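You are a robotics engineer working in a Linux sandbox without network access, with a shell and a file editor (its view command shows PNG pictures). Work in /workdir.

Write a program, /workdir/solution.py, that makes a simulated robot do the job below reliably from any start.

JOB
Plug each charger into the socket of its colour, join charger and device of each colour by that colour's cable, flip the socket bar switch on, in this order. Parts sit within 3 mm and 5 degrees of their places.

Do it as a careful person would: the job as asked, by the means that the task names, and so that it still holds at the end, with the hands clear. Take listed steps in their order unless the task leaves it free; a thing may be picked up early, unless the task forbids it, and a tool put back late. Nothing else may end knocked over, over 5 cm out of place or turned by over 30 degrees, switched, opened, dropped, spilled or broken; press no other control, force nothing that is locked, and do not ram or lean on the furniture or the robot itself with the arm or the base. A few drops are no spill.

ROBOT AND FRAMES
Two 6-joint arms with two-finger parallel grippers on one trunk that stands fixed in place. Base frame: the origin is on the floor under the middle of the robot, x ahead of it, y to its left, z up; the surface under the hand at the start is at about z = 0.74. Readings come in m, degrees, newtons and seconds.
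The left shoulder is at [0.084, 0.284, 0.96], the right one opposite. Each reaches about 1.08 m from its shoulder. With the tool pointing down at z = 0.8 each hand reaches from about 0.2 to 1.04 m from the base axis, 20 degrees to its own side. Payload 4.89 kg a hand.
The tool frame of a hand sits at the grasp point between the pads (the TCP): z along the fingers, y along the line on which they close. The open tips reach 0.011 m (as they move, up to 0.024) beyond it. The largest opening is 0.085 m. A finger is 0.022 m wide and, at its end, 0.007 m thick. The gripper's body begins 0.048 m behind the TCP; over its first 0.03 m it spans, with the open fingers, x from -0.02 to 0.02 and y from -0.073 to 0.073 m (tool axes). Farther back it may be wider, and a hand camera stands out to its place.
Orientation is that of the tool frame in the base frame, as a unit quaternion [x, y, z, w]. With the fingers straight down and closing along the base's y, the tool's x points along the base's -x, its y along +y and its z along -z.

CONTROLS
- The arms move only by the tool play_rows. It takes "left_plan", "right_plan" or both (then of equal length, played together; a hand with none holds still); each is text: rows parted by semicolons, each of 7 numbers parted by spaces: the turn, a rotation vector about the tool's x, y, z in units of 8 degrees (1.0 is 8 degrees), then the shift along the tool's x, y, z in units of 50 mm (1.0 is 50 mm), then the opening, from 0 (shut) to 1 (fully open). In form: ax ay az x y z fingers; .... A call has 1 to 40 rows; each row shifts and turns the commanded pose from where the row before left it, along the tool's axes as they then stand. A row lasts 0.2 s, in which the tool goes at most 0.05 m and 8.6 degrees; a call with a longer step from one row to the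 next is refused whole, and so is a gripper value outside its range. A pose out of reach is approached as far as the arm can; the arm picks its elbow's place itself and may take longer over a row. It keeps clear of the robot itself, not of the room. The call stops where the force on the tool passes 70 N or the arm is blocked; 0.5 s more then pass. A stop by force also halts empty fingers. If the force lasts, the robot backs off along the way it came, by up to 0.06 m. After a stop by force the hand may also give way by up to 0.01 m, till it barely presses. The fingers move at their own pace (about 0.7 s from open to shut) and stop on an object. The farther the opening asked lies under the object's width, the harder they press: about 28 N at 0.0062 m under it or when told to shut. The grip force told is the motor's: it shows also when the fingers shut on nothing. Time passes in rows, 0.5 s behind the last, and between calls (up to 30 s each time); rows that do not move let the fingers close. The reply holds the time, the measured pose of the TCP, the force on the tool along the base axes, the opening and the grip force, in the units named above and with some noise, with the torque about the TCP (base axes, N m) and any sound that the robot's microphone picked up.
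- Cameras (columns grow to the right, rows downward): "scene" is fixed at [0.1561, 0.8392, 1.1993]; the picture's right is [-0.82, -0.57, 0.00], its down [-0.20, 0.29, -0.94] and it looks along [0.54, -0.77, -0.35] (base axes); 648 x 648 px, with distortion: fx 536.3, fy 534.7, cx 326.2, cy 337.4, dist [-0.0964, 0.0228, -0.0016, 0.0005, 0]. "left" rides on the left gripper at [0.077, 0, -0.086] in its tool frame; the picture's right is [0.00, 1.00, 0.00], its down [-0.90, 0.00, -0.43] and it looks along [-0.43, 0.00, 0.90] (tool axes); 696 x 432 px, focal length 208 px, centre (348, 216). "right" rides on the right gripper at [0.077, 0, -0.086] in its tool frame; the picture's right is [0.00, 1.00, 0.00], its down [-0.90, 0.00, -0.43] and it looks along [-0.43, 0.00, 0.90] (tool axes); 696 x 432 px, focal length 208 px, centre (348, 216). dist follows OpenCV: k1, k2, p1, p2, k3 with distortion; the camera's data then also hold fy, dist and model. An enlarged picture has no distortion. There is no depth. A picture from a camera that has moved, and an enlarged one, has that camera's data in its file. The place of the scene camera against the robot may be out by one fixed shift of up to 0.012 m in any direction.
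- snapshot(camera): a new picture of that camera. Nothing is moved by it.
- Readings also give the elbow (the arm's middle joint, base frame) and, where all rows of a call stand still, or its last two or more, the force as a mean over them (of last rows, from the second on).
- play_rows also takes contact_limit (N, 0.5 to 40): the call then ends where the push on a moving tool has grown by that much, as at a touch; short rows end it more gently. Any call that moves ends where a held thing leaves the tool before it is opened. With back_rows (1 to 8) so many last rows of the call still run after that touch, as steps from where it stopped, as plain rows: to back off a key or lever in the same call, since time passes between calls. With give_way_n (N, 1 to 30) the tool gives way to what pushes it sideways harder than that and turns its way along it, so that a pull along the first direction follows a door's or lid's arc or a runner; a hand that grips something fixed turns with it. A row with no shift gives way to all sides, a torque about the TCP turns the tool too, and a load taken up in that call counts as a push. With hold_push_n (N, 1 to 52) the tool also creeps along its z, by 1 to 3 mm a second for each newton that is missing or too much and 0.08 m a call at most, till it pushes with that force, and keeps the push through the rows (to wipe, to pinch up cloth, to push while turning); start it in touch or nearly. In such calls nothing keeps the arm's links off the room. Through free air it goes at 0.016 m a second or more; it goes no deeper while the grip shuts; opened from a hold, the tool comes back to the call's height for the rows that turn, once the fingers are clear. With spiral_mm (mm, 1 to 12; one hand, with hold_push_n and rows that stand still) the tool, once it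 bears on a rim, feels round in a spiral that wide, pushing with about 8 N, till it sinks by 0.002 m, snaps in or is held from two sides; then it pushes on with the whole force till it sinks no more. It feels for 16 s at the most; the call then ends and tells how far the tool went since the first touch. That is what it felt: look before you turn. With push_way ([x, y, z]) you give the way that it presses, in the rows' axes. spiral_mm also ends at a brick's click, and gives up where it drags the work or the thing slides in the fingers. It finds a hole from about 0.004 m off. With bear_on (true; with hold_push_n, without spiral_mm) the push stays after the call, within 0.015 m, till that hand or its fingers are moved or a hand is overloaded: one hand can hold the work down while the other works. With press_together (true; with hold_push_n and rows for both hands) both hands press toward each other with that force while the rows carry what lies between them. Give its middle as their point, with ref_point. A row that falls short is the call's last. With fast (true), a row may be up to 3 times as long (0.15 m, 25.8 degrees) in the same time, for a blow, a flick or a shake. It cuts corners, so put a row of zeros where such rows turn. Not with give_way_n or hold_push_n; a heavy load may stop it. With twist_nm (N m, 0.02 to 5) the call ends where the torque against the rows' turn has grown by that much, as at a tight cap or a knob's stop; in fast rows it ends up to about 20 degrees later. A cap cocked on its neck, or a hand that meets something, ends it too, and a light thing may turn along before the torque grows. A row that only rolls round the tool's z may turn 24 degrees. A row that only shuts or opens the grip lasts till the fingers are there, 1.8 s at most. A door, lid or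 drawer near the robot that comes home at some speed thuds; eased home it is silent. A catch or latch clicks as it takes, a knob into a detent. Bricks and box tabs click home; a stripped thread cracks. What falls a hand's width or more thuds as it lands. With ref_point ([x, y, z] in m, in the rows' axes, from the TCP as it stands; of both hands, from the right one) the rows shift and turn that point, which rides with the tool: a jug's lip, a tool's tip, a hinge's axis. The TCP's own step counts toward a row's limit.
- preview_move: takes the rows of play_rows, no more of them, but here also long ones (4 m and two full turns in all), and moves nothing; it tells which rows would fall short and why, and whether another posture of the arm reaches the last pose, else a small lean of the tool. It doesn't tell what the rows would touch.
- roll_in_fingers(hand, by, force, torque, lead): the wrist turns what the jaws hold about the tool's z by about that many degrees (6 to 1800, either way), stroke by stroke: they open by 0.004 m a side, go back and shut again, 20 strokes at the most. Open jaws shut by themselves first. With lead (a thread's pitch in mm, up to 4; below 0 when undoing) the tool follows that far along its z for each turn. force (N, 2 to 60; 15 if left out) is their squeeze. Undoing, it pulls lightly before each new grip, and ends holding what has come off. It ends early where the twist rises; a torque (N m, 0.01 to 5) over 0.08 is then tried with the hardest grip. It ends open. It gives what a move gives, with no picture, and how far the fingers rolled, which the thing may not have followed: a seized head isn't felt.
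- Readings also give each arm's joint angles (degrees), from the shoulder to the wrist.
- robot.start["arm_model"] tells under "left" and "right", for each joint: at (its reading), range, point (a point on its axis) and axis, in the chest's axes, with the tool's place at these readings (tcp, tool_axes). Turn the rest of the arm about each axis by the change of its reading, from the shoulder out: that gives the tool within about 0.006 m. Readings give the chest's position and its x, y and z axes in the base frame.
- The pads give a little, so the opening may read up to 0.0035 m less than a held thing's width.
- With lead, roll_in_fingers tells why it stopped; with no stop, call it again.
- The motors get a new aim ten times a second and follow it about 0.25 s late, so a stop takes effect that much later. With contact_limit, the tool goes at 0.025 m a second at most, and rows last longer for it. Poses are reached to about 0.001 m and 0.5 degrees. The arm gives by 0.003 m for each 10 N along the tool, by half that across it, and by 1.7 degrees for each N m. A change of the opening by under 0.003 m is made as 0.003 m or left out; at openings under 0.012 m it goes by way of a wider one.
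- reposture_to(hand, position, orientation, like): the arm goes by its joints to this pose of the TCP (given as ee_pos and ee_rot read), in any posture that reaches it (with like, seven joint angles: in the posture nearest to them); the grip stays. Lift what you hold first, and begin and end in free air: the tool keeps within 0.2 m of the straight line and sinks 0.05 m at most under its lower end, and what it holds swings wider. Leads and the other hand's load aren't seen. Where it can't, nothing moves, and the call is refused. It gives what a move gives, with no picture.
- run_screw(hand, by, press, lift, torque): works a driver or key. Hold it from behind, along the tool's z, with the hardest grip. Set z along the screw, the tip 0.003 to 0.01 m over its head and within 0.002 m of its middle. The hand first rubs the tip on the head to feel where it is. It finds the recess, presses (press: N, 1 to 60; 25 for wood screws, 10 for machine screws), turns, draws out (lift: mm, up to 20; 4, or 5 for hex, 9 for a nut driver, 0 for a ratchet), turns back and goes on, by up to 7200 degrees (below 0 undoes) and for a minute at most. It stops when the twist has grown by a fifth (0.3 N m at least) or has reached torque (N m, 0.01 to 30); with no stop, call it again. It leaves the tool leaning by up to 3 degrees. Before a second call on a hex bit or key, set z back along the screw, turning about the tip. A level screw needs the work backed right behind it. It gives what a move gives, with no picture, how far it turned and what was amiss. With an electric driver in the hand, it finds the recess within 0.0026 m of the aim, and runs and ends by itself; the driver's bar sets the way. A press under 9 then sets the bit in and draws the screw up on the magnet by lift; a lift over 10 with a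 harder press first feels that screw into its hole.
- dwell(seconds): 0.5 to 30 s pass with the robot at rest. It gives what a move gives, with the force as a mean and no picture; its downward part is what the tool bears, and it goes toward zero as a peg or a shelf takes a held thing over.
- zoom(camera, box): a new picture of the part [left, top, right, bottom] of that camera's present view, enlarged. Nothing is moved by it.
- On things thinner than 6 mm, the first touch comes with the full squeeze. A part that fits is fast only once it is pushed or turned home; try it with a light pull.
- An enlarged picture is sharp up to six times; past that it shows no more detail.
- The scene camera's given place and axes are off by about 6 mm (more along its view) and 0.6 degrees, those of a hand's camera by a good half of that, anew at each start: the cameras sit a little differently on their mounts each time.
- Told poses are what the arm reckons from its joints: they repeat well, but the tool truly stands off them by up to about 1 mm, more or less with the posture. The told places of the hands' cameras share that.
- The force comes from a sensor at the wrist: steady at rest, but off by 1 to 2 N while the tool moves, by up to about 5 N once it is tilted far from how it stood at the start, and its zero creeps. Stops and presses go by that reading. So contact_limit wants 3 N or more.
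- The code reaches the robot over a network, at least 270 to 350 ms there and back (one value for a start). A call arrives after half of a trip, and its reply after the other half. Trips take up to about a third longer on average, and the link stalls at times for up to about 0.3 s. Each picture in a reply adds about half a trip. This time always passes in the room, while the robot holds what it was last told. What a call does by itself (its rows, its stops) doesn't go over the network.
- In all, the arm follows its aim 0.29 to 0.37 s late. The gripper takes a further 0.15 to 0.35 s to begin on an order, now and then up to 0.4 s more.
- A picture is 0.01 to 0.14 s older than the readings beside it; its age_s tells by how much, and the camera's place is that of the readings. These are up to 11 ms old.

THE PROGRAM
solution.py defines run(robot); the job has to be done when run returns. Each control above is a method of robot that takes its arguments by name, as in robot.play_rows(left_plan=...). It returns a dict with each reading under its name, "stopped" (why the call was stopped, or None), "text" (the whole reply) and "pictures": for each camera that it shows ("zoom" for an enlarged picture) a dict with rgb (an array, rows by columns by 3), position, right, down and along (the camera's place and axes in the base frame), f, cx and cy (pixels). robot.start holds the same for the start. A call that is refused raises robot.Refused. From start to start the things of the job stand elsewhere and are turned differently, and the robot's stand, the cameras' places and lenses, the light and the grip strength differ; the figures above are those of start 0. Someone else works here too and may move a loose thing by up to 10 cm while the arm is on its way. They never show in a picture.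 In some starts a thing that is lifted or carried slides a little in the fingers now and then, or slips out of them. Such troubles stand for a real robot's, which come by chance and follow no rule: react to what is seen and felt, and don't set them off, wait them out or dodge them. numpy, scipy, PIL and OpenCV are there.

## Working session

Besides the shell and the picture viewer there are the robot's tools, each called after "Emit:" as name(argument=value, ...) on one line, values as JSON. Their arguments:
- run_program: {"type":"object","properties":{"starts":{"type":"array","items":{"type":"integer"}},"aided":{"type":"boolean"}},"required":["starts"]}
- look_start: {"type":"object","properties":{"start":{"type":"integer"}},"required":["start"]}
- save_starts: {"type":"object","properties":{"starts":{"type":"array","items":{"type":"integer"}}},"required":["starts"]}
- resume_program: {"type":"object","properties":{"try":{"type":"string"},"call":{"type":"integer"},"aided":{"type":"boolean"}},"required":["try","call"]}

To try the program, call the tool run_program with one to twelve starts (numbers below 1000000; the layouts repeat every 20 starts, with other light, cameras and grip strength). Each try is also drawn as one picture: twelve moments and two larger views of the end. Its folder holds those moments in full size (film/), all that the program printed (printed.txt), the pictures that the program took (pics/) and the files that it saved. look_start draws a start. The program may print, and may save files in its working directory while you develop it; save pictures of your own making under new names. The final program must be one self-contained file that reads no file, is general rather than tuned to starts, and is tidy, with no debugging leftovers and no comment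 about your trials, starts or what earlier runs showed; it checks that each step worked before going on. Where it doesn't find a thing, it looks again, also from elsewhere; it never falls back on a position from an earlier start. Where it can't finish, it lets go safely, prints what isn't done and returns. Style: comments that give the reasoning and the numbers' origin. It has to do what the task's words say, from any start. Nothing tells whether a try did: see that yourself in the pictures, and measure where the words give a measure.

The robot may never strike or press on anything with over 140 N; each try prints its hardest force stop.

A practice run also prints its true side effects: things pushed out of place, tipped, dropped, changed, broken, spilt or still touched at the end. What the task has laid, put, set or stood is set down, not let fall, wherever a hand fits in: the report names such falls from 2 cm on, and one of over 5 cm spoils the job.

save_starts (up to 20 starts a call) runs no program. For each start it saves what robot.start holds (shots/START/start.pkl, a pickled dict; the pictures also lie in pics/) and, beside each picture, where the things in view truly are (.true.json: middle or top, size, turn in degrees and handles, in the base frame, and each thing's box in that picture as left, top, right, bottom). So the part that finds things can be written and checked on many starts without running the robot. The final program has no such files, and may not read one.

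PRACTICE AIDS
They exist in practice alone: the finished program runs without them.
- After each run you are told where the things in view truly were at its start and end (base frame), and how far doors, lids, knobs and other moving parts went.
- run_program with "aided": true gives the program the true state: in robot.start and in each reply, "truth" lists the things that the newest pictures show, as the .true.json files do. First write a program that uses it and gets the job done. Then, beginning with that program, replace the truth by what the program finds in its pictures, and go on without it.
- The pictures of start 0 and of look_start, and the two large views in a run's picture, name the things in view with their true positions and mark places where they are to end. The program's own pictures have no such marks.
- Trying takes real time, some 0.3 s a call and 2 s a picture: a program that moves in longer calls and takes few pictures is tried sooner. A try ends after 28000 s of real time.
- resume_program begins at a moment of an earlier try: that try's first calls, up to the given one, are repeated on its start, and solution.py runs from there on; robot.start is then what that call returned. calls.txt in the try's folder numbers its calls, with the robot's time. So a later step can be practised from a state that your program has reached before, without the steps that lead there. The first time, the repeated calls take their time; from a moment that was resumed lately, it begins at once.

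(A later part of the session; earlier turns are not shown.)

View /workdir/v/a.png

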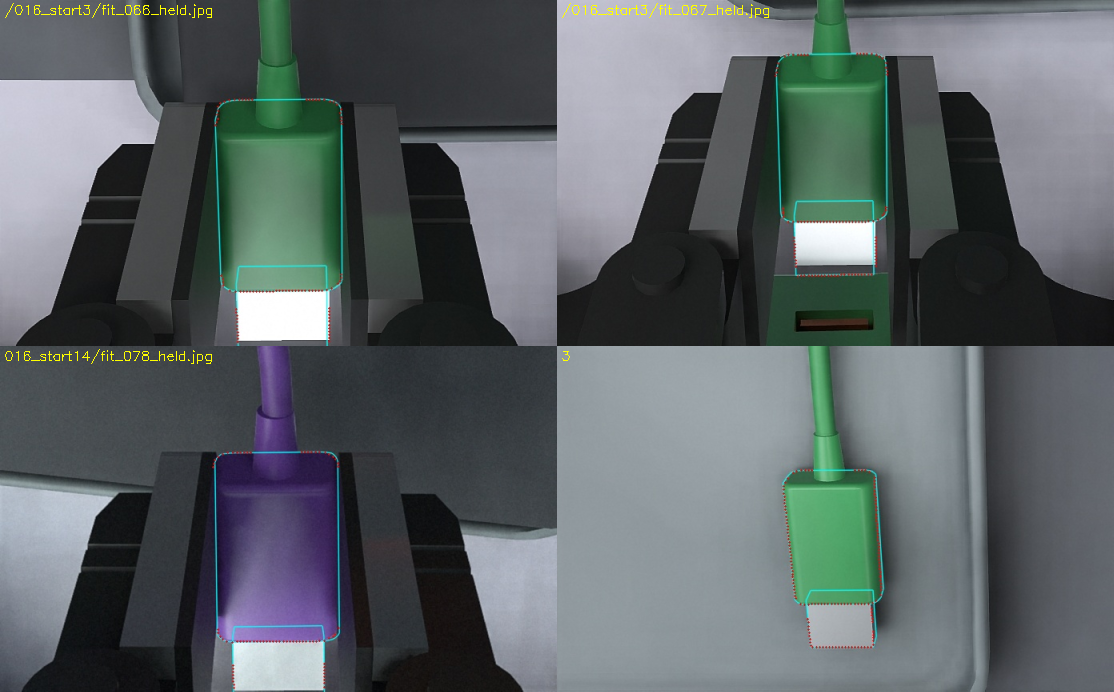

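```bash
cd /workdir && wc -l src/sol.py && sed -n 1,420p src/sol.py
```

```text
1310 src/sol.py
"""Plug in the chargers, cable each to the device of its colour, and switch the socket bar on.

Everything is found with the two hand cameras: first roughly by colour, then closely by fitting
a thing's outline to two pictures taken from either side of it. The left hand serves the socket
bar. The devices lie on a loose board, so one hand holds that down while the other pushes a plug in.

Units are mm, degrees and newtons, in the base frame. A pose is [x, y, z, yaw, pitch, roll]; a
plug points along its own x, and a port's x leads into it.
"""
import glob, pickle  #D
from collections import Counter, namedtuple
from contextlib import suppress

import cv2
import numpy as np
from scipy import ndimage
from scipy.optimize import least_squares
from scipy.spatial.transform import Rotation

X, Y, Z = np.eye(3)
LOG = []  #D
RESUME, STOP_AFTER = None, 99  #D
np.set_printoptions(precision=1, suppress=True, linewidth=200)  #D

# The robot, from its data sheet and its arm model.
DOWN = np.diag([-1.0, 1.0, -1.0])         # tool axes with the fingers straight down
CAMERA = np.array([77.0, 0.0, -86.0])     # a hand camera's place in the tool frame
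CAMERA_AXES = np.array([[0, -0.9025, -0.4307], [1, 0, 0], [0, -0.4307, 0.9025]])
FOCAL, PICTURE = 208.0, np.array([696, 432])
FINGERTIP = 24.0                          # how far nearly shut fingers reach beyond the TCP
OPEN = 85.0
STIFFNESS = 3.2                           # N per mm that the arm gives to a level push

# Heights of the parts over the desk. They only start a search; each is measured before a touch.
DESK = 740.0
BOARD_TOP = DESK + 28
SOCKET_LEVEL = DESK + 39.5
TALLEST_DEVICE = DESK + 62
CARRY = DESK + 46                         # a carried thing's underside: over trays and cables,
                                          # yet a short drop should it slip
CLEAR = DESK + 120                        # a TCP this high takes the fingertips over everything
MAP_CORNER = np.array([250, -700])        # plans of the desk: one pixel a mm, from this corner
MAP_SIZE = (850, 1400)

# Ranges of hue, and least saturation, once the picture's colour cast is taken out.
HUES = {"red": (-18, 16, 0.30), "yellow": (39, 70, 0.35), "green": (100, 170, 0.18),
        "purple": (252, 310, 0.20), "wood": (18, 39, 0.28)}
# Weights of R, G and B that set each colour off from grey.
TINTS = {"red": (1, -0.5, -0.5), "yellow": (0.6, 0.4, -1), "green": (-0.8, 1, -0.2),
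         "purple": (0.2, -1, 0.8)}
COLOURS = tuple(TINTS)

# The parts' own sizes. body and nose (prongs or metal shell): length, width, height; level: the
# usual height of its middle where it lies; slot: the opening it goes into; push: a third more
# than it takes to snap it home.
Kind = namedtuple("Kind", "name body rounding nose level slot push")
CHARGER = Kind("charger", (56.5, 40.1, 27.1), 5.0, (15.8, 14.0, 6.3), DESK + 35, None, 28)
WIDE = Kind("wide plug", (23.5, 16.1, 9.0), 2.5, (10.0, 12.0, 4.6), DESK + 8, (12.35, 4.85), 28)
SMALL = Kind("small plug", (23.5, 12.6, 8.1), 2.5, (6.7, 7.5, 2.6), DESK + 8, (9.25, 3.42), 20)
ROCKER = Kind("rocker", (39.0, 21.0, 5.5), 0.8, None, DESK + 81, None, None)
PLUGS = WIDE, SMALL


class Trouble(Exception):
    """A step did not work out; the message says what was seen or felt."""


# ---------------------------------------------------------------- geometry

def turned(yaw=0.0, pitch=0.0, roll=0.0):
    """Axes turned by these angles; a pitch above zero lifts the x axis."""
    return Rotation.from_euler("ZYX", [yaw, -pitch, roll], degrees=True).as_matrix()


def angles(axes):
    return Rotation.from_matrix(axes).as_euler("ZYX", degrees=True) * [1, -1, 1]


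def tool(yaw=0.0, pitch=0.0, roll=0.0):
    """Tool axes, fingers down and the camera behind; a pitch above zero swings them forward."""
    return turned(yaw, pitch, roll) @ DOWN


def level(point, yaw=0.0):
    return np.r_[point[:3], yaw, 0.0, 0.0]


def placed(points, pose):
    return np.asarray(points, float) @ turned(*pose[3:]).T + pose[:3]


def shifted(pose, ahead=0.0, left=0.0, up=0.0):
    return np.r_[pose[:3] + turned(pose[3]) @ [ahead, left, up], pose[3:]]


def wrapped(angle):
    return (angle + 180) % 360 - 180


def distance(a, b):
    return np.linalg.norm(a[:2] - b[:2])


def grid(spans, step):
    """All points of a grid that reaches so far to both sides along each axis."""
    axes = [np.arange(-int(span / step), int(span / step) + 1) * step for span in spans]
    return np.stack(np.meshgrid(*axes, indexing="ij"), -1).reshape(-1, len(spans))


def corners(half):
    return np.array([[i, j, k] for i in (-1, 1) for j in (-1, 1) for k in (-1, 1)]) * half


def tip(kind):
    """How far the end of the nose stands ahead of the body's middle."""
    return kind.body[0] / 2 + kind.nose[0]


# ---------------------------------------------------------------- pictures

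class View:
    """A hand camera's picture with its geometry, corrected for how the camera really sits."""

    def __init__(self, picture, offset, mount, cast):
        self.picture, self.cast = picture, cast
        self.focal = picture["f"]
        self.centre = np.array([picture["cx"], picture["cy"]]) - 0.5
        told = np.array([picture["right"], picture["down"], picture["along"]]).T
        told = Rotation.from_matrix(told).as_matrix()
        self.eye = np.array(picture["position"]) * 1000 - offset + told @ mount[:3]
        self.axes = told @ Rotation.from_rotvec(mount[3:] / 1000).as_matrix()
        self.layers = {}

    def pixel(self, points):
        seen = (np.asarray(points) - self.eye) @ self.axes
        return self.centre + self.focal * seen[..., :2] / seen[..., 2:]

    def ray(self, pixels):
        flat = (np.asarray(pixels) - self.centre) / self.focal
        return np.concatenate([flat, np.ones_like(flat[..., :1])], -1) @ self.axes.T

    def shows(self, points):
        pixels = self.pixel(points)
        return (pixels > 0).all() and (pixels < self.picture["rgb"].shape[1::-1]).all()

    def layer(self, name):
        """How strongly each pixel shows a colour, is 'not' that colour, or is dark.

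        All are ratios to the brightness, so that shade and exposure matter little."""
        if name not in self.layers:
            rgb = cv2.GaussianBlur(self.picture["rgb"].astype(np.float32), (0, 0), 0.9)
            brightness = rgb.mean(2) + 15
            if name in ("dark", "metal"):
                self.layers[name] = -60 * np.log(brightness)
            elif name.startswith("not "):
                self.layers[name] = -self.layer(name[4:])
            else:
                self.layers[name] = 100 * (rgb @ np.float32(TINTS[name])) / brightness
        return self.layers[name]

    def mask(self, colour):
        if "hsv" not in self.layers:
            rgb = cv2.GaussianBlur(self.picture["rgb"].astype(np.float32), (0, 0), 0.7)
            self.layers["hsv"] = cv2.cvtColor(rgb / np.float32(255 * self.cast), cv2.COLOR_RGB2HSV)
        hue, saturation, value = cv2.split(self.layers["hsv"])
        low, high, least = HUES[colour]
        inside = ((hue - low) % 360 < high - low) & (saturation > least) & (value > 0.1)
        return inside.astype(np.float32)

    @staticmethod
    def sample(image, pixels):
        column, row = np.moveaxis(np.rint(pixels).astype(int), -1, 0)
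        return image[row.clip(0, image.shape[0] - 1), column.clip(0, image.shape[1] - 1)]

    def plan(self, image, z, corner=MAP_CORNER, size=MAP_SIZE, scale=1.0):
        """An image of this view laid onto the level plane z: columns along x, rows along y."""
        lens = np.array([[self.focal, 0, self.centre[0]], [0, self.focal, self.centre[1]], Z])
        warp = lens @ self.axes.T @ np.c_[scale * X, scale * Y, np.r_[corner, z] - self.eye]
        return cv2.warpPerspective(image, warp, size, flags=cv2.INTER_LINEAR | cv2.WARP_INVERSE_MAP)

    def edges(self, name, pixels, normals, reach):
        """Along each normal, the place within reach where a layer falls most steeply."""
        steps = np.arange(-reach - 1, reach + 1.01, 0.25)
        across = normals[:, None] * steps[:, None]
        along = (normals[:, ::-1] * [-1, 1])[:, None] * np.arange(-2, 3)[:, None]
        places = pixels[:, None, None] + across[:, :, None] + along[:, None]
        profile = ndimage.map_coordinates(self.layer(name), [places[..., 1], places[..., 0]],
                                          order=1, cval=np.nan).mean(2)
        fall = -4 * ndimage.gaussian_filter1d(np.nan_to_num(profile), 3, order=1, mode="nearest")
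        if name == "metal":               # bright or dark, by what it mirrors
            fall = abs(fall)
        peak = fall.argmax(1).clip(1, len(steps) - 2)
        before, top, after = (fall[np.arange(len(peak)), peak + k] for k in (-1, 0, 1))
        found = ~np.isnan(profile).any(1) & (abs(steps[peak]) < reach + 0.3) & (top > 1)
        offset = steps[peak] + (before - after) / (8 * (before - 2 * top + after) - 1e-9)
        return pixels + normals * offset[:, None], found


def colour_cast(rgb):
    """The tint of the room's grey things, which fill most of a wide picture."""
    rgb = rgb.reshape(-1, 3).astype(float)
    brightness = rgb.mean(1)
    grey = (np.ptp(rgb, axis=1) < 0.25 * rgb.max(1)) & (brightness > 40) & (brightness < 235)
    return np.median(rgb[grey] / brightness[grey, None], 0)


# ---------------------------------------------------------------- outlines of things

# One convex piece of a thing: the layer it shows in, its vertices, and which of its outline counts.
Part = namedtuple("Part", "layer vertices counts", defaults=[None])


def rounded_box(size, radius, chamfer):
    length, width, height = size
    arc = np.linspace(0, np.pi / 2, 5)
    return np.array([(end * (length / 2 - back),
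                      side * (width / 2 - radius + (radius - inset) * np.cos(a)),
                      top * (height / 2 - radius + (radius - inset) * np.sin(a)))
                     for end in (-1, 1) for back, inset in ((0, chamfer), (chamfer, 0))
                     for side in (-1, 1) for top in (-1, 1) for a in arc])


def upright(width, height):
    return corners([0, width / 2, height / 2])[:4]


def shape(colour, kind, held=False):
    if kind in (CHARGER, ROCKER):
        # The pads mirror the colour, which blurs the sides wherever they are seen against them.
        return [Part(colour, rounded_box(kind.body, kind.rounding, kind.rounding / 4),
                     lambda points: (points[:, 0] < -14) | (points[:, 0] > 26.5) | (not held))]

    def body_counts(points):
        # The cable hides the middle of the rear edge, and the pads hide the sides.
        x, y = points[:, 0], points[:, 1]
        return ((x > -10) | (abs(y) > 3.4)) & ((abs(x) > 10.5) | (not held))

    front = kind.body[0] / 2
    shell = rounded_box(kind.nose, 1.0 if kind is SMALL else 0.1, 0.05)
    return [Part(colour, rounded_box(kind.body, kind.rounding, 0.4), body_counts),
            Part("metal", shell + (front + kind.nose[0] / 2) * X,
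                 lambda points: points[:, 0] > front + 3.5)]


def port_shape(colour, kind):
    if kind is not CHARGER:
        return [Part("dark", upright(*kind.slot))]

    def straight(points):
        return (abs(points[:, 1]) < 21) | (abs(points[:, 2]) < 15)

    # A socket has a coloured frame with round corners, 5.3 mm wide.
    return [Part(colour, upright(63.0, 51.7), straight),
            Part("not " + colour, upright(52.4, 41.1), straight)]


def outline(view, part, pose, gap=4):
    """Points of a part along its outline in a view, with their outward normals in the picture."""
    pixels = view.pixel(placed(part.vertices, pose))
    hull = cv2.convexHull(pixels.astype(np.float32), returnPoints=False)[:, 0]
    points, normals = [], []
    for i, j in zip(hull, np.roll(hull, -1)):
        side = pixels[j] - pixels[i]
        count = int(np.linalg.norm(side) / gap)
        for k in range(count):
            normal = side[::-1] * [1, -1] / np.linalg.norm(side)
            normals.append(normal * np.sign(normal @ (pixels[i] - pixels[hull].mean(0))))
            points.append(part.vertices[i] + (part.vertices[j] - part.vertices[i]) * (k + 0.5) / count)
    points, normals = np.reshape(points, (-1, 3)), np.reshape(normals, (-1, 2))
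    counts = part.counts(points) if part.counts else slice(None)
    return points[counts], normals[counts]


def search(views, parts, poses, shifts, band=3):
    """Of these poses with each of these shifts, the one with most contrast across the outline.

    Each side weighs the same, or a long dark line would pass for a slot."""
    best, best_score = None, -np.inf
    for pose in poses:
        score = np.zeros(len(shifts))
        for view in views:
            moved = view.pixel(pose[:3] + shifts) - view.pixel(pose[:3])
            for part in parts:
                points, normals = outline(view, part, pose, gap=6)
                pixels = view.pixel(placed(points, pose)) + moved[:, None]
                layer = cv2.GaussianBlur(view.layer(part.layer), (0, 0), band / 3)
                contrast = np.tanh((view.sample(layer, pixels - band * normals)
                                    - view.sample(layer, pixels + band * normals)) / 20)
                side = np.rint(np.arctan2(*normals.T) / (np.pi / 2)).astype(int) % 4
                weights = 1 / np.bincount(side)[side]
                score += abs(contrast) @ weights / 2 if part.layer == "metal" else contrast @ weights
        if score.max() > best_score:
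            best, best_score = np.r_[pose[:3] + shifts[score.argmax()], pose[3:]], score.max()
    return best


def fit(views, parts, pose, leeway, off, tag=None):
    """Pull a pose onto the edges in the pictures, which may at first lie so many mm off.

    leeway is how far each of the pose's numbers may be out. Returns the pose and the share of
    its outline that then lies on an edge."""
    start, leeway = np.array(pose, float), np.array(leeway, float)
    change = np.zeros(6)                  # in units of the leeway
    pixels_off = off * views[0].focal / np.linalg.norm(start[:3] - views[0].eye)
    for reach in [*np.geomspace(max(pixels_off, 4), 3, 4), 3]:
        pose, matches, total = start + change * leeway, [], 0
        for view in views:
            for part in parts:
                points, normals = outline(view, part, pose)
                # Any edge passes for metal, so that counts only once the body is nearly right.
                if len(points) and (part.layer != "metal" or reach < 9):
                    edge, found = view.edges(part.layer, view.pixel(placed(points, pose)),
                                             normals, reach)
                    matches.append((view, points[found], normals[found], edge[found]))
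                    total += len(points)

        def misses(trial):
            axes, middle = turned(*(start + trial * leeway)[3:]), (start + trial * leeway)[:3]
            return np.concatenate([((view.pixel(points @ axes.T + middle) - edge) * normals).sum(1)
                                   for view, points, normals, edge in matches] + [[]])

        def costs(trial, noise=max(0.6, reach / 5)):
            off = misses(trial) / noise   # Cauchy's loss, so that a foreign edge counts little
            return np.r_[np.sign(off) * np.sqrt(np.log1p(off ** 2)), 1.5 * trial]

        change = least_squares(costs, change, method="lm", xtol=1e-4, ftol=1e-5).x
    pose, support = start + change * leeway, (abs(misses(change)) < 1.5).sum() / max(total, 1)
    if tag: draw(tag, views, parts, pose, matches, support)  #D
    return pose, support


def draw(tag, views, parts, pose, matches, support):  #D
    print("   fit", len(LOG), tag, pose, "%.2f" % support)  #D
    ims = {id(v): v.picture["rgb"][..., ::-1].copy() for v in views}  #D
    for v in views:  #D
        for part in parts:  #D
            hull = cv2.convexHull(v.pixel(placed(part.vertices, pose)).astype(np.float32))  #D
            cv2.polylines(ims[id(v)], [(hull * 16).astype(np.int32)], True, (255, 255, 0), 1, cv2.LINE_AA, 4)  #D
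    for v, _, _, edge in matches:  #D
        for u in edge: cv2.circle(ims[id(v)], tuple(np.rint(u).astype(int)), 1, (0, 0, 255), -1)  #D
    cv2.imwrite("fit_%03d_%s.jpg" % (len(LOG), tag), np.hstack(list(ims.values())))  #D
#D
#D
# ---------------------------------------------------------------- finding things by colour

def disc(diameter):
    return cv2.getStructuringElement(cv2.MORPH_ELLIPSE, (diameter, diameter))


def patches(view, colour, z, thinnest, gaps=1):
    """Patches of a colour on the plane z, thin lines left out: (pose, length, width) of each."""
    plan = (view.plan(view.mask(colour), z) > 0.5).astype(np.uint8)
    plan = cv2.morphologyEx(plan, cv2.MORPH_CLOSE, disc(gaps))
    contours = cv2.findContours(cv2.morphologyEx(plan, cv2.MORPH_OPEN, disc(thinnest)),
                                cv2.RETR_EXTERNAL, cv2.CHAIN_APPROX_SIMPLE)[0]
    for contour in contours:
        middle, (length, width), yaw = cv2.minAreaRect(contour)
        if width > length:
            length, width, yaw = width, length, yaw + 90
        yield level(np.r_[middle + MAP_CORNER, z], wrapped(yaw)), length + 1, width + 1


def places_in(plan):
    return np.argwhere(plan)[:, ::-1] + MAP_CORNER


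def middle_of_things(view, side):
    """The middle of the stretch that coloured things take up on one side of the desk, or None."""
    coloured = sum(view.mask(colour) for colour in COLOURS)
    plan = (view.plan(coloured, BOARD_TOP) > 0.5).astype(np.uint8)
    places = places_in(cv2.morphologyEx(plan, cv2.MORPH_OPEN, disc(7)))
    places = places[places[:, 1] * side > 0]
    return np.percentile(places, [1, 99], axis=0).mean(0) if len(places) > 2000 else None


# A rectangle on the desk: the pose of its middle, and half its length and width.
Area = namedtuple("Area", "pose half")


def within(area, points, margin=0.0):
    local = (points[..., :2] - area.pose[:2]) @ turned(area.pose[3])[:2, :2]
    return (abs(local) < np.add(area.half, margin)).all(-1)


def find_board(view):
    """The devices' board, heading away from the robot. Its near side adds some 15 mm to it."""
    for pose, length, width in patches(view, "wood", BOARD_TOP, 3):
        if 300 < length < 480 and 150 < width < 240:
            pose[3] = wrapped(2 * (pose[3] + 90)) / 2
            return Area(pose, np.array([width, length]) / 2)
    return None


def find_rests(view, board):
    """Places on the board's far half with bare wood all round, wide enough for shut fingers."""
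    bare = cv2.morphologyEx((view.plan(view.mask("wood"), BOARD_TOP) > 0.5).astype(np.uint8),
                            cv2.MORPH_CLOSE, disc(3))
    places = places_in(ndimage.distance_transform_edt(bare) > 15)
    return places[within(Area(shifted(board.pose, board.half[0]), board.half), places)]


def find_device(view, board, colour):
    """The middle of a device's near side, which holds its port."""
    plan = (view.plan(view.mask(colour), BOARD_TOP) > 0.5).astype(np.uint8)
    plan[plan > 0] = within(board, places_in(plan), 5)
    labels, count = ndimage.label(plan)
    if not count:
        return None
    # A phone shows only a rim of colour, so the largest patch counts with all that it encloses.
    rim = np.argwhere(labels == 1 + np.bincount(labels[labels > 0] - 1).argmax())[:, ::-1]
    solid = cv2.fillConvexPoly(np.zeros_like(plan), cv2.convexHull(rim.astype(np.int32)), 1)
    axes = turned(board.pose[3])[:2, :2]
    local = places_in(solid) @ axes
    if len(local) < 1500:
        return None
    near = local[local[:, 0] < local[:, 0].min() + 12]
    front = axes @ [np.percentile(near[:, 0], 10), near[:, 1].mean()]
    return level(np.r_[front, BOARD_TOP + 10], board.pose[3])
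```

```bash
cd /workdir && sed -n 420,860p src/sol.py
```

```text
def find_clearings(view):
    """Places on the desk with no colour and no edge within 28 mm: room for a plug and fingers."""
    shade = cv2.GaussianBlur(view.plan(view.layer("dark"), DESK + 4), (0, 0), 2)
    busy = np.hypot(*np.gradient(shade)) > 0.9
    busy |= view.plan(1 - sum(view.mask(colour) for colour in HUES), DESK + 4) < 0.5
    return places_in(ndimage.distance_transform_edt(~busy) > 28)


def find_sockets(view):
    """Each colour's socket: a ring of that colour, upright, with none of it inside or outside."""
    places = np.c_[grid((240, 420), 3.0), np.zeros(161 * 281)] + [0, 0, SOCKET_LEVEL]
    places[:, :2] += view.eye[:2] + [280, 0]
    ring = np.array([[0, y, z] for y in (-29, 29) for z in (-10, 10)]
                    + [[0, y, z] for y in (-14, 14) for z in (-23, 23)])
    pixels = [view.pixel(places[:, None] + size * ring) for size in (0.72, 1.0, 1.28)]
    contrast = []
    for colour in COLOURS:
        inside, on, outside = (view.sample(view.layer(colour), p) for p in pixels)
        contrast.append(on - np.maximum(inside, outside))
    strongest = np.argmax(np.mean(contrast, 2), 0)      # red and yellow show in each other's layer
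    sockets = {}
    for index, colour in enumerate(COLOURS):
        score = np.tanh(contrast[index] / 10).mean(1) * (strongest == index)
        if score.max() > 0.7:
            sockets[colour] = places[score.argmax()]
        if DEBUG_FIND: print("   socket", colour, places[score.argmax()], "%.2f" % score.max(), "next %.2f" % score[np.linalg.norm(places - places[score.argmax()], axis=1) > 30].max())  #D
    if len(sockets) < len(COLOURS):
        return {}
    return in_a_row(sockets)


def in_a_row(sockets):
    """The sockets' poses, all heading square to the line through them."""
    row = np.array(list(sockets.values()))
    yaw = -np.degrees(np.arctan(np.polyfit(row[:, 1], row[:, 0], 1)[0]))
    return {key: level(place, yaw) for key, place in sockets.items()}


DEBUG_FIND = False  #D
def spot(view, colour, kind):
    """Rough poses of the things of this colour and kind that lie in a view, the likeliest first."""
    length, width, height = kind.body
    plug, leeway, found = kind in PLUGS, [5, 5, 2, 10, 0, 0], []

    def cable_behind(way):
        rear = grid((4, 3, 0), 1.0) - (length / 2 + 8) * X
        return view.sample(view.mask(colour), view.pixel(placed(rear, way))).sum()

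    def prongs_ahead(way):
        # Two thin lines 12.5 mm apart, light or dark. In doubt they are taken to face the bar.
        ahead = grid((2, 14, 0), 0.5) + np.c_[[length / 2 + 12] * 4, [0] * 4, [-3, 0, 3, 6]][:, None]
        shade = view.sample(view.layer("dark"), view.pixel(placed(ahead, way))).reshape(4, 9, -1).mean(1)
        left, right = shade[:, :-10] - shade[:, 5:-5], shade[:, 10:] - shade[:, 5:-5]
        line = np.maximum(np.minimum(left, right), np.minimum(-left, -right))
        return np.minimum(line[:, :-25], line[:, 25:]).max() + 1.5 * np.cos(np.radians(way[3]))

    # Cables are 4 mm thick and letters 9 mm high; seen at a slant, a thing's sides add to its size.
    for pose, long, short in patches(view, colour, kind.level, 9 if plug else 15, 1 if plug else 11):
        if not (0.75 * length < long < 1.2 * length + 1.3 * height
                and 0.7 * width < short < 1.2 * width + 1.3 * height
                and view.shows(pose[:3] + corners([long / 2 + 6, long / 2 + 6, 0]))):
            continue
        ways = [level(pose, wrapped(pose[3] + turn)) for turn in (0, 180, 90, 270)]
        if plug:
            pose = max(ways, key=cable_behind)
            fits = {other: fit([view], shape(colour, other), pose, leeway, 4) for other in PLUGS}
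            if DEBUG_FIND: print("   plug", colour, pose, long, short, [(k.name, f[0], round(f[1], 2)) for k, f in fits.items()])  #D
            if max(fits, key=lambda other: fits[other][1]) is kind:
                found.append(fits[kind])
        else:
            pose, support = fit([view], shape(colour, kind), pose, leeway, 8)
            ways = [level(pose, wrapped(pose[3] + turn)) for turn in (0, 180)]
            if DEBUG_FIND: print("   thing", colour, pose, long, short, round(support, 2), [round(prongs_ahead(w)) for w in ways])  #D
            found.append((max(ways, key=prongs_ahead), support))
    return [pose for pose, support in sorted(found, key=lambda pair: -pair[1]) if support > 0.45]


# ---------------------------------------------------------------- how a camera sits

def match_features(views, target):
    """Pixels of the same spots in all views (NaN where unseen), matched on plans of the desk."""
    scale, half = 0.45, np.array([110, 170])
    corner, size = target[:2] - half, tuple(int(n) for n in 2 * half / scale)
    sift = cv2.SIFT_create(3000, contrastThreshold=0.004)
    features = []
    for view in views:
        grey = cv2.cvtColor(view.picture["rgb"], cv2.COLOR_RGB2GRAY)
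        plan = view.plan(grey, target[2], corner, size, scale)
        shown = cv2.erode(view.plan(np.full_like(grey, 255), target[2], corner, size, scale), disc(21))
        keys = list({key.pt: key for key in sift.detect(plan, shown)}.values())
        for key in keys:
            key.angle = 0                 # all plans lie the same way round
        keys, descriptors = sift.compute(plan, keys)
        if len(keys) < 20:
            raise Trouble("too little detail in the pictures to calibrate a camera")
        places = (np.array([key.pt for key in keys]) - 0.25) * scale + corner
        features.append((np.c_[places, np.full(len(keys), target[2])], descriptors))
    first, first_descriptors = features[0]
    tracks = np.full((len(first), len(views), 2), np.nan)
    tracks[:, 0] = views[0].pixel(first)
    for index in range(1, len(views)):
        places, descriptors = features[index]
        near = (np.linalg.norm(first[:, None] - places, axis=2) < 25).astype(np.uint8)
        for pair in cv2.BFMatcher().knnMatch(first_descriptors, descriptors, k=2, mask=near):
            if len(pair) == 2 and pair[0].distance < 0.75 * pair[1].distance:
                tracks[pair[0].queryIdx, index] = views[index].pixel(places[pair[0].trainIdx])
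    return tracks[(~np.isnan(tracks[..., 0])).sum(1) >= 2]


def solve_mount(pictures, offset, target):
    """The camera's shift (mm) and turn (mrad) on its mount that make the rays of each spot meet."""
    def views_with(mount):
        return [View(picture, offset, mount, None) for picture in pictures]

    def misses(mount, tracks):
        views, seen, pixels = views_with(mount), ~np.isnan(tracks[..., 0]), np.nan_to_num(tracks)
        rays = np.stack([view.ray(pixels[:, i]) for i, view in enumerate(views)], 1)
        rays /= np.linalg.norm(rays, axis=2, keepdims=True)
        across = (np.eye(3) - rays[..., None] * rays[..., None, :]) * seen[..., None, None]
        pull = np.einsum("tvij,vj->ti", across, [view.eye for view in views])
        spots = np.linalg.solve(across.sum(1) + 1e-9 * np.eye(3), pull[..., None])[..., 0]
        return (np.stack([view.pixel(spots) for view in views], 1) - pixels) * seen[..., None], spots

    mount = np.zeros(6)
    tracks = match_features(views_with(mount), target)
    # False matches are shed in rounds, as the pixels allowed shrink to the pictures' noise.
    for noise, allowed in ((4, 25), (2, 8), (1, 3), (0.5, 1.5), (0.3, 1.2)):
        off, spots = misses(mount, tracks)
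        good = tracks[(abs(off).max((1, 2)) < allowed) & (abs(spots[:, 2] - target[2]) < 60)]
        if len(good) < 30:
            raise Trouble("too few spots agree to calibrate a camera")
        mount = least_squares(lambda trial: np.r_[misses(trial, good)[0].ravel(), trial / 20],
                              mount, loss="cauchy", f_scale=noise).x
    print("   mount", mount, offset, (~np.isnan(good[..., 0])).sum(0))  #D
    return mount


# ---------------------------------------------------------------- a hand

class Hand:
    """One arm with its fingers and camera. Rows are steps, so it keeps the pose last aimed at."""

    def __init__(self, robot, side):
        self.robot, self.side, self.sign = robot, side, 1 if side == "left" else -1
        self.base = 1000 * (np.array(robot.start["chest position"])
                            + robot.start["arm_model"][side]["point"][0])
        self.read(robot.start)
        self.resync()
        self.asked = OPEN                 # the opening that the next rows ask for
        self.grip = None                  # a held thing's (axes, middle) in the tool frame
        self.width = 0.0                  # and the opening with which it was taken
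        self.snapped = False              # whether it has been heard to snap home
        self.mount, self.offsets, self.cast = np.zeros(6), [], None
        self.parked, self.way_back = False, []

    def read(self, reply):
        self.reply = reply
        self.place = 1000 * np.array(reply[self.side + "_ee_pos"])
        self.axes = Rotation.from_quat(reply[self.side + "_ee_rot"]).as_matrix()
        self.opening = 1000 * reply[self.side + "_opening"]
        self.force = np.array(reply.get(self.side + "_mean force",
                                        reply[self.side + "_contact_force"]))
        self.torque = np.array(reply[self.side + "_ft_torque"])

    def resync(self, loaded=False):
        """Take the aim from the readings; under load it lies beyond them by what the arm gives."""
        self.aim, self.samples = (self.place - loaded * self.force / STIFFNESS, self.axes), 1

    # The arm's links, from its model: 425 and 392 mm, bent by 25 degrees at least, span 795 mm;
    # the wrist adds 100 mm, stands 133 mm to the side and lies 242 mm behind the TCP.

    def beyond_reach(self, place, axes=DOWN):
        wrist = place - 242 * axes[:, 2] - self.base
        return np.hypot(wrist[..., 0], wrist[..., 1]) - 100 - np.sqrt(795 ** 2 - wrist[..., 2] ** 2)

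    def facing(self, place):
        """The yaw at which the last joint is in the middle of its 350 degrees."""
        x, y = place[:2] - self.base[:2]
        return np.degrees(np.arctan2(y, x) + self.sign * np.arcsin(133 / max(np.hypot(x, y), 200)))

    def can_turn(self, place, yaw):
        return abs(wrapped(yaw - self.facing(place))) < 165

    def can_take(self, pose):
        return self.beyond_reach(pose[:3] + 25 * Z) < -5 and self.can_turn(pose, pose[3])

    def rows(self, way, step):
        rows, (place, axes) = [], self.aim
        for goal, goal_axes in way:
            ends = []
            for p, a in ((place, axes), (goal, goal_axes)):
                yaw, pitch, roll = angles(a @ DOWN)
                ends.append(np.r_[p, self.facing(p) + wrapped(yaw - self.facing(p)), pitch, roll])
            change = ends[1] - ends[0]
            count = max(np.linalg.norm(change[:3]) / step, np.linalg.norm(change[3:]) / 7.5, 1)
            for pose in np.linspace(*ends, int(np.ceil(count)) + 1)[1:]:
                turn = Rotation.from_matrix(axes.T @ tool(*pose[3:])).as_rotvec(degrees=True)
                rows.append([*turn / 8, *axes.T @ (pose[:3] - place) / 50])
                place, axes = pose[:3], tool(*pose[3:])
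        return rows

    def play(self, rows, **options):
        for first in range(0, len(rows), 40):
            plan = "; ".join(" ".join(f"{value:.5f}" for value in [*row, self.asked / OPEN])
                             for row in rows[first:first + 40])
            self.read(self.robot.play_rows(**{self.side + "_plan": plan}, **options))
            self.parked = False
            self.snapped |= "snap" in self.reply["text"]
            self.note(options)  #D
            if self.reply["stopped"]:
                break
        if self.grip and self.opening < self.width - 4:
            self.grip = None
            self.resync()
            raise Trouble("it slipped out of the fingers")

    def note(self, options):  #D
        extra = [l[:170] for l in self.reply["text"].split("\n") if not l.startswith(("left_", "right_", "chest", "t:", "left joints", "right joints", "stops so far"))]  #D
        o = "left" if self.side == "right" else "right"  #D
        if "hold_push_n" in options and abs(self.reply[o + "_contact_force"][2]) > 6: extra.append("holder %s %s" % (np.array(self.reply[o + "_contact_force"]), 1000 * np.array(self.reply[o + "_ee_pos"])))  #D
        if options or extra: print("  ", self.side[0], "t", self.reply["t"], self.place, angles(self.axes @ DOWN), "F", self.force, "o %.1f" % self.opening, {k: v for k, v in options.items() if k != "push_way"}, extra)  #D
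#D
    def go(self, *way, step=45, still=1, free=True):
        """Move through (place, axes) poses; free says that the hand is to end in free air."""
        self.play(self.rows(way, step) + [[0] * 6] * still)
        self.aim = way[-1]
        if self.reply["stopped"]:
            self.resync()
            raise Trouble(f"the {self.side} hand was stopped on its way")
        miss = self.place - self.aim[0]
        if free and np.linalg.norm(miss) > 2:
            print("   missed", self.side, self.aim[0], miss)  #D
            self.resync()
        elif free:
            # Poses are reached to some 0.4 mm; the mean of the misses is the error of the aim kept.
            self.samples = min(self.samples + 1, 6)
            turn = Rotation.from_matrix(self.axes @ self.aim[1].T).as_rotvec() / self.samples
            self.aim = (self.aim[0] + miss / self.samples,
                        Rotation.from_rotvec(turn).as_matrix() @ self.aim[1])

    def travel(self, place, axes):
        """Take the empty hand over everything to a pose, or as near to it as the arm reaches."""
        outward = np.r_[place[:2] - self.base[:2], 0]
        place = place - max(self.beyond_reach(place, axes), 0) * outward / np.linalg.norm(outward)
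        way = [(place, axes)]
        if distance(place, self.aim[0]) > 70:
            if place[2] < CLEAR:
                way.insert(0, (np.r_[place[:2], CLEAR], axes))
            if self.aim[0][2] < CLEAR:
                way.insert(0, (np.r_[self.aim[0][:2], CLEAR], self.aim[1]))
        self.go(*way)

    def park(self):
        """Draw back and up on the arm's own side, out of the other's way."""
        if self.way_back:
            way, self.way_back = self.way_back, []
            self.go(*way)
        if not self.parked:
            self.travel(np.array([350, self.sign * 340, DESK + 270]), DOWN)
            self.parked = True

    def touch(self, near, beyond, axes, force=5):
        """Go briskly to near and slowly on toward beyond; says whether something was met."""
        brisk, self.aim = self.rows([(near, axes)], 5), (near, axes)
        self.play(brisk + self.rows([(beyond, axes)], 1.2), contact_limit=force)
        self.resync()
        return bool(self.reply["stopped"])

    def press(self, way, force, seconds, **options):
        """Push along a way with a steady force, which builds up by some 25 N a second."""
        self.play([[0] * 6] * round(seconds / 0.2), hold_push_n=force,
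                  push_way=[float(value) for value in self.axes.T @ way], **options)
        self.resync(loaded=True)

    def bearing_side(self):
        """Which fingertip stands on something, by the torque of a press: +1 for the left one."""
        unloaded = self.torque
        self.press(-Z, 10, 1.0)
        print("   torque", 1000 * unloaded, 1000 * self.torque)  #D
        return np.sign(np.cross(Z, self.torque - unloaded) @ self.axes[:, 1])

    def fingers(self, opening):
        self.asked = opening
        self.play([[0] * 6])

    def take_hold(self, pose, width):
        self.fingers(0)
        if abs(self.opening - width) > 1.6:   # wide and small plugs differ by 3.5 mm
            raise Trouble(f"the fingers closed to {self.opening:.1f} mm, not {width} mm")
        self.width, self.snapped = width, False
        self.regard_as_held(pose)

    def regard_as_held(self, pose):
        self.grip = self.axes.T @ turned(*pose[3:]), self.axes.T @ (pose[:3] - self.place)

    def held_pose(self):
        return np.r_[self.place + self.axes @ self.grip[1], angles(self.axes @ self.grip[0])]

    def bringing(self, pose):
        """The tool's (place, axes) that put the held thing at a pose."""
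        axes = turned(*pose[3:]) @ self.grip[0].T
        return pose[:3] - axes @ self.grip[1], axes

    def let_go(self):
        """Open by 4 mm a side, too little to meet a neighbour, and rise straight out."""
        self.grip = None
        self.fingers(min(self.opening + 8, OPEN))
        self.go((np.r_[self.place[:2], max(self.place[2], CLEAR)], self.axes))

    def look(self, points=None, box=(0, 0, *PICTURE), tag=""):
        """A picture enlarged to take in these points, six times at most; else of a box."""
        if points is not None:
            seen = (points - self.place - self.axes @ CAMERA) @ self.axes @ CAMERA_AXES - self.mount[:3]
            pixels = FOCAL * seen[:, :2] / seen[:, 2:] + PICTURE / 2
            half = PICTURE / 2 * np.clip((np.ptp(pixels, axis=0) / PICTURE).max(), 1 / 6, 1)
            middle = np.clip((pixels.min(0) + pixels.max(0)) / 2, half, PICTURE - half)
            box = np.rint([*middle - half, *middle + half])
        picture = self.robot.zoom(camera=self.side, box=[int(v) for v in box])["pictures"]["zoom"]
        # The camera's told place has a small fixed offset from where the arm's readings put it.
        self.offsets.append(1000 * np.array(picture["position"]) - self.place - self.axes @ CAMERA)
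        if self.cast is None:
            self.cast = colour_cast(picture["rgb"])
        LOG.append(dict(side=self.side, p=self.place, R=self.axes, pic=picture, tag=tag, offset=self.offset(), mount=self.mount, cast=self.cast, t=self.reply["t"]))  #D
        return View(picture, self.offset(), self.mount, self.cast)

    def offset(self):
        return np.median(self.offsets[:9], 0)

    def overlook(self, x, y, up=340):
        """A picture of the desk around (x, y) from high up, cut off short of the fingers."""
        self.asked = OPEN
        self.travel(np.array([x - up / 4, y, DESK + up]), tool(0, 15))
        return self.look(box=(146, 0, 550, 251), tag="survey")

    def calibrate(self, target):
        """The camera sits up to 8 mm off its told place. Six looks at one spot, turned about
        every axis, show by how much."""
        self.asked, pictures = OPEN, []
        sight = np.array([-0.3, 0, 0.954])    # in the tool frame, clear of the fingers
        for shift, turn in (((0, 0), (0, 0, 0)), ((0, 70), (0, 0, 0)), ((0, 0), (35, 0, 20)),
                            ((-20, 0), (0, 22, 0)), ((0, 0), (-35, 0, -20)), ((-50, -40), (0, 0, 0))):
            axes = tool(*turn)
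            self.travel(target + np.r_[shift, 0] - axes @ (250 * sight + CAMERA), axes)
            pictures.append(self.look(target + corners([70, 130, 0]), tag="cal").picture)
        self.mount = solve_mount(pictures, self.offset(), target)


# ---------------------------------------------------------------- the job

class Job:
    """What is known of the desk, and the steps of the work. A thing is a (colour, kind) pair."""

    def __init__(self, robot):
        self.left, self.right = Hand(robot, "left"), Hand(robot, "right")
        self.middles = {}                 # hand: the middle of its half of the things
        self.board = self.rests = self.bar = None
        self.ports = {}                   # thing: the opening that it goes into
        self.loose = {}                   # thing: where it was last seen lying
        self.seated = {}                  # thing: where it sits, plugged in
        self.failures = Counter()         # thing: how many goes at it have failed
        self.switched_on = False

    def other(self, hand):
        return self.right if hand is self.left else self.left

    def plugger(self, thing):
        """The hand that plugs a thing in. For a device, the other has to get round to the board."""
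        if thing[1] is SMALL and self.ports[thing][1] < self.board.pose[1] + self.board.half[1] / 2:
            return self.right
        return self.left

    # Finding things.

    def get_bearings(self):
        for hand in self.left, self.right:
            for x, y in (540, 250), (420, 150), (660, 350):
                hand.travel(np.array([x, hand.sign * y, DESK + 340]), tool(0, 10))
                self.middles[hand] = middle_of_things(hand.look(tag="wide"), hand.sign)
                if self.middles[hand] is not None:
                    break
            else:
                raise Trouble(f"nothing is to be seen on the {hand.side} of the desk")
        print("middles", *self.middles.values())  #D
        for hand in self.left, self.right:
            self.other(hand).park()
            self.retry(lambda turn: hand.calibrate(np.r_[self.middles[hand] - [40, 40 * turn], 765]))
        self.retry(self.survey_board)
        self.retry(self.survey_bar)

    @staticmethod
    def retry(step, times=3):
        """Do a step until it works; it is told which turn this is, so as to vary its way."""
        for turn in range(times):
            try:
                return step(turn)
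            except Trouble as trouble:
                print("   trouble:", trouble)  #D
                if turn == times - 1:
                    raise trouble
        return None

    def overlook(self, hand, turn):
        """A picture of a hand's half of the desk, from another place at each turn."""
        self.other(hand).park()
        ahead, outward = [(0, 0), (70, 110), (-130, -90), (-130, 170)][turn % 4]
        return hand.overlook(*self.middles[hand] + [ahead, hand.sign * outward])

    def survey_board(self, turn):
        view = self.overlook(self.right, turn)
        self.board = find_board(view) or self.board
        devices = {(colour, SMALL): find_device(view, self.board, colour)
                   for colour in COLOURS if self.board and (colour, SMALL) not in self.seated}
        if not self.board or any(pose is None for pose in devices.values()):
            raise Trouble("the board with the devices is not to be seen")
        self.rests = find_rests(view, self.board)
        if not len(self.rests):
            raise Trouble("the board has no bare place to hold it by")
        self.ports.update(devices)
        print("board", self.board, *devices.values(), len(self.rests))  #D
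        self.note_loose(view)

    def survey_bar(self, turn):
        view = self.overlook(self.left, turn)
        sockets = find_sockets(view)
        if not sockets:
            raise Trouble("the four sockets are not to be seen")
        self.ports.update({(colour, CHARGER): pose for colour, pose in sockets.items()})
        self.bar = np.mean(list(sockets.values()), 0)
        self.note_loose(view)
        # The close pictures give the bar's heading to a tenth of a degree.
        things = sorted(((colour, CHARGER) for colour in COLOURS), key=lambda t: self.ports[t][1])
        self.ports.update(in_a_row({thing: self.measure_port(self.left, thing) for thing in things}))
        self.bar = np.mean([self.ports[thing] for thing in things], 0)

    def lying(self, view, thing):
        """Like spot, less the devices, socket frames and rocker, which have the same colours."""
        return [pose for pose in spot(view, *thing) if not within(self.board, pose, -10)
                and (self.bar is None or not within(Area(shifted(self.bar, 95), (100, 220)), pose))]

    def note_loose(self, view):
```

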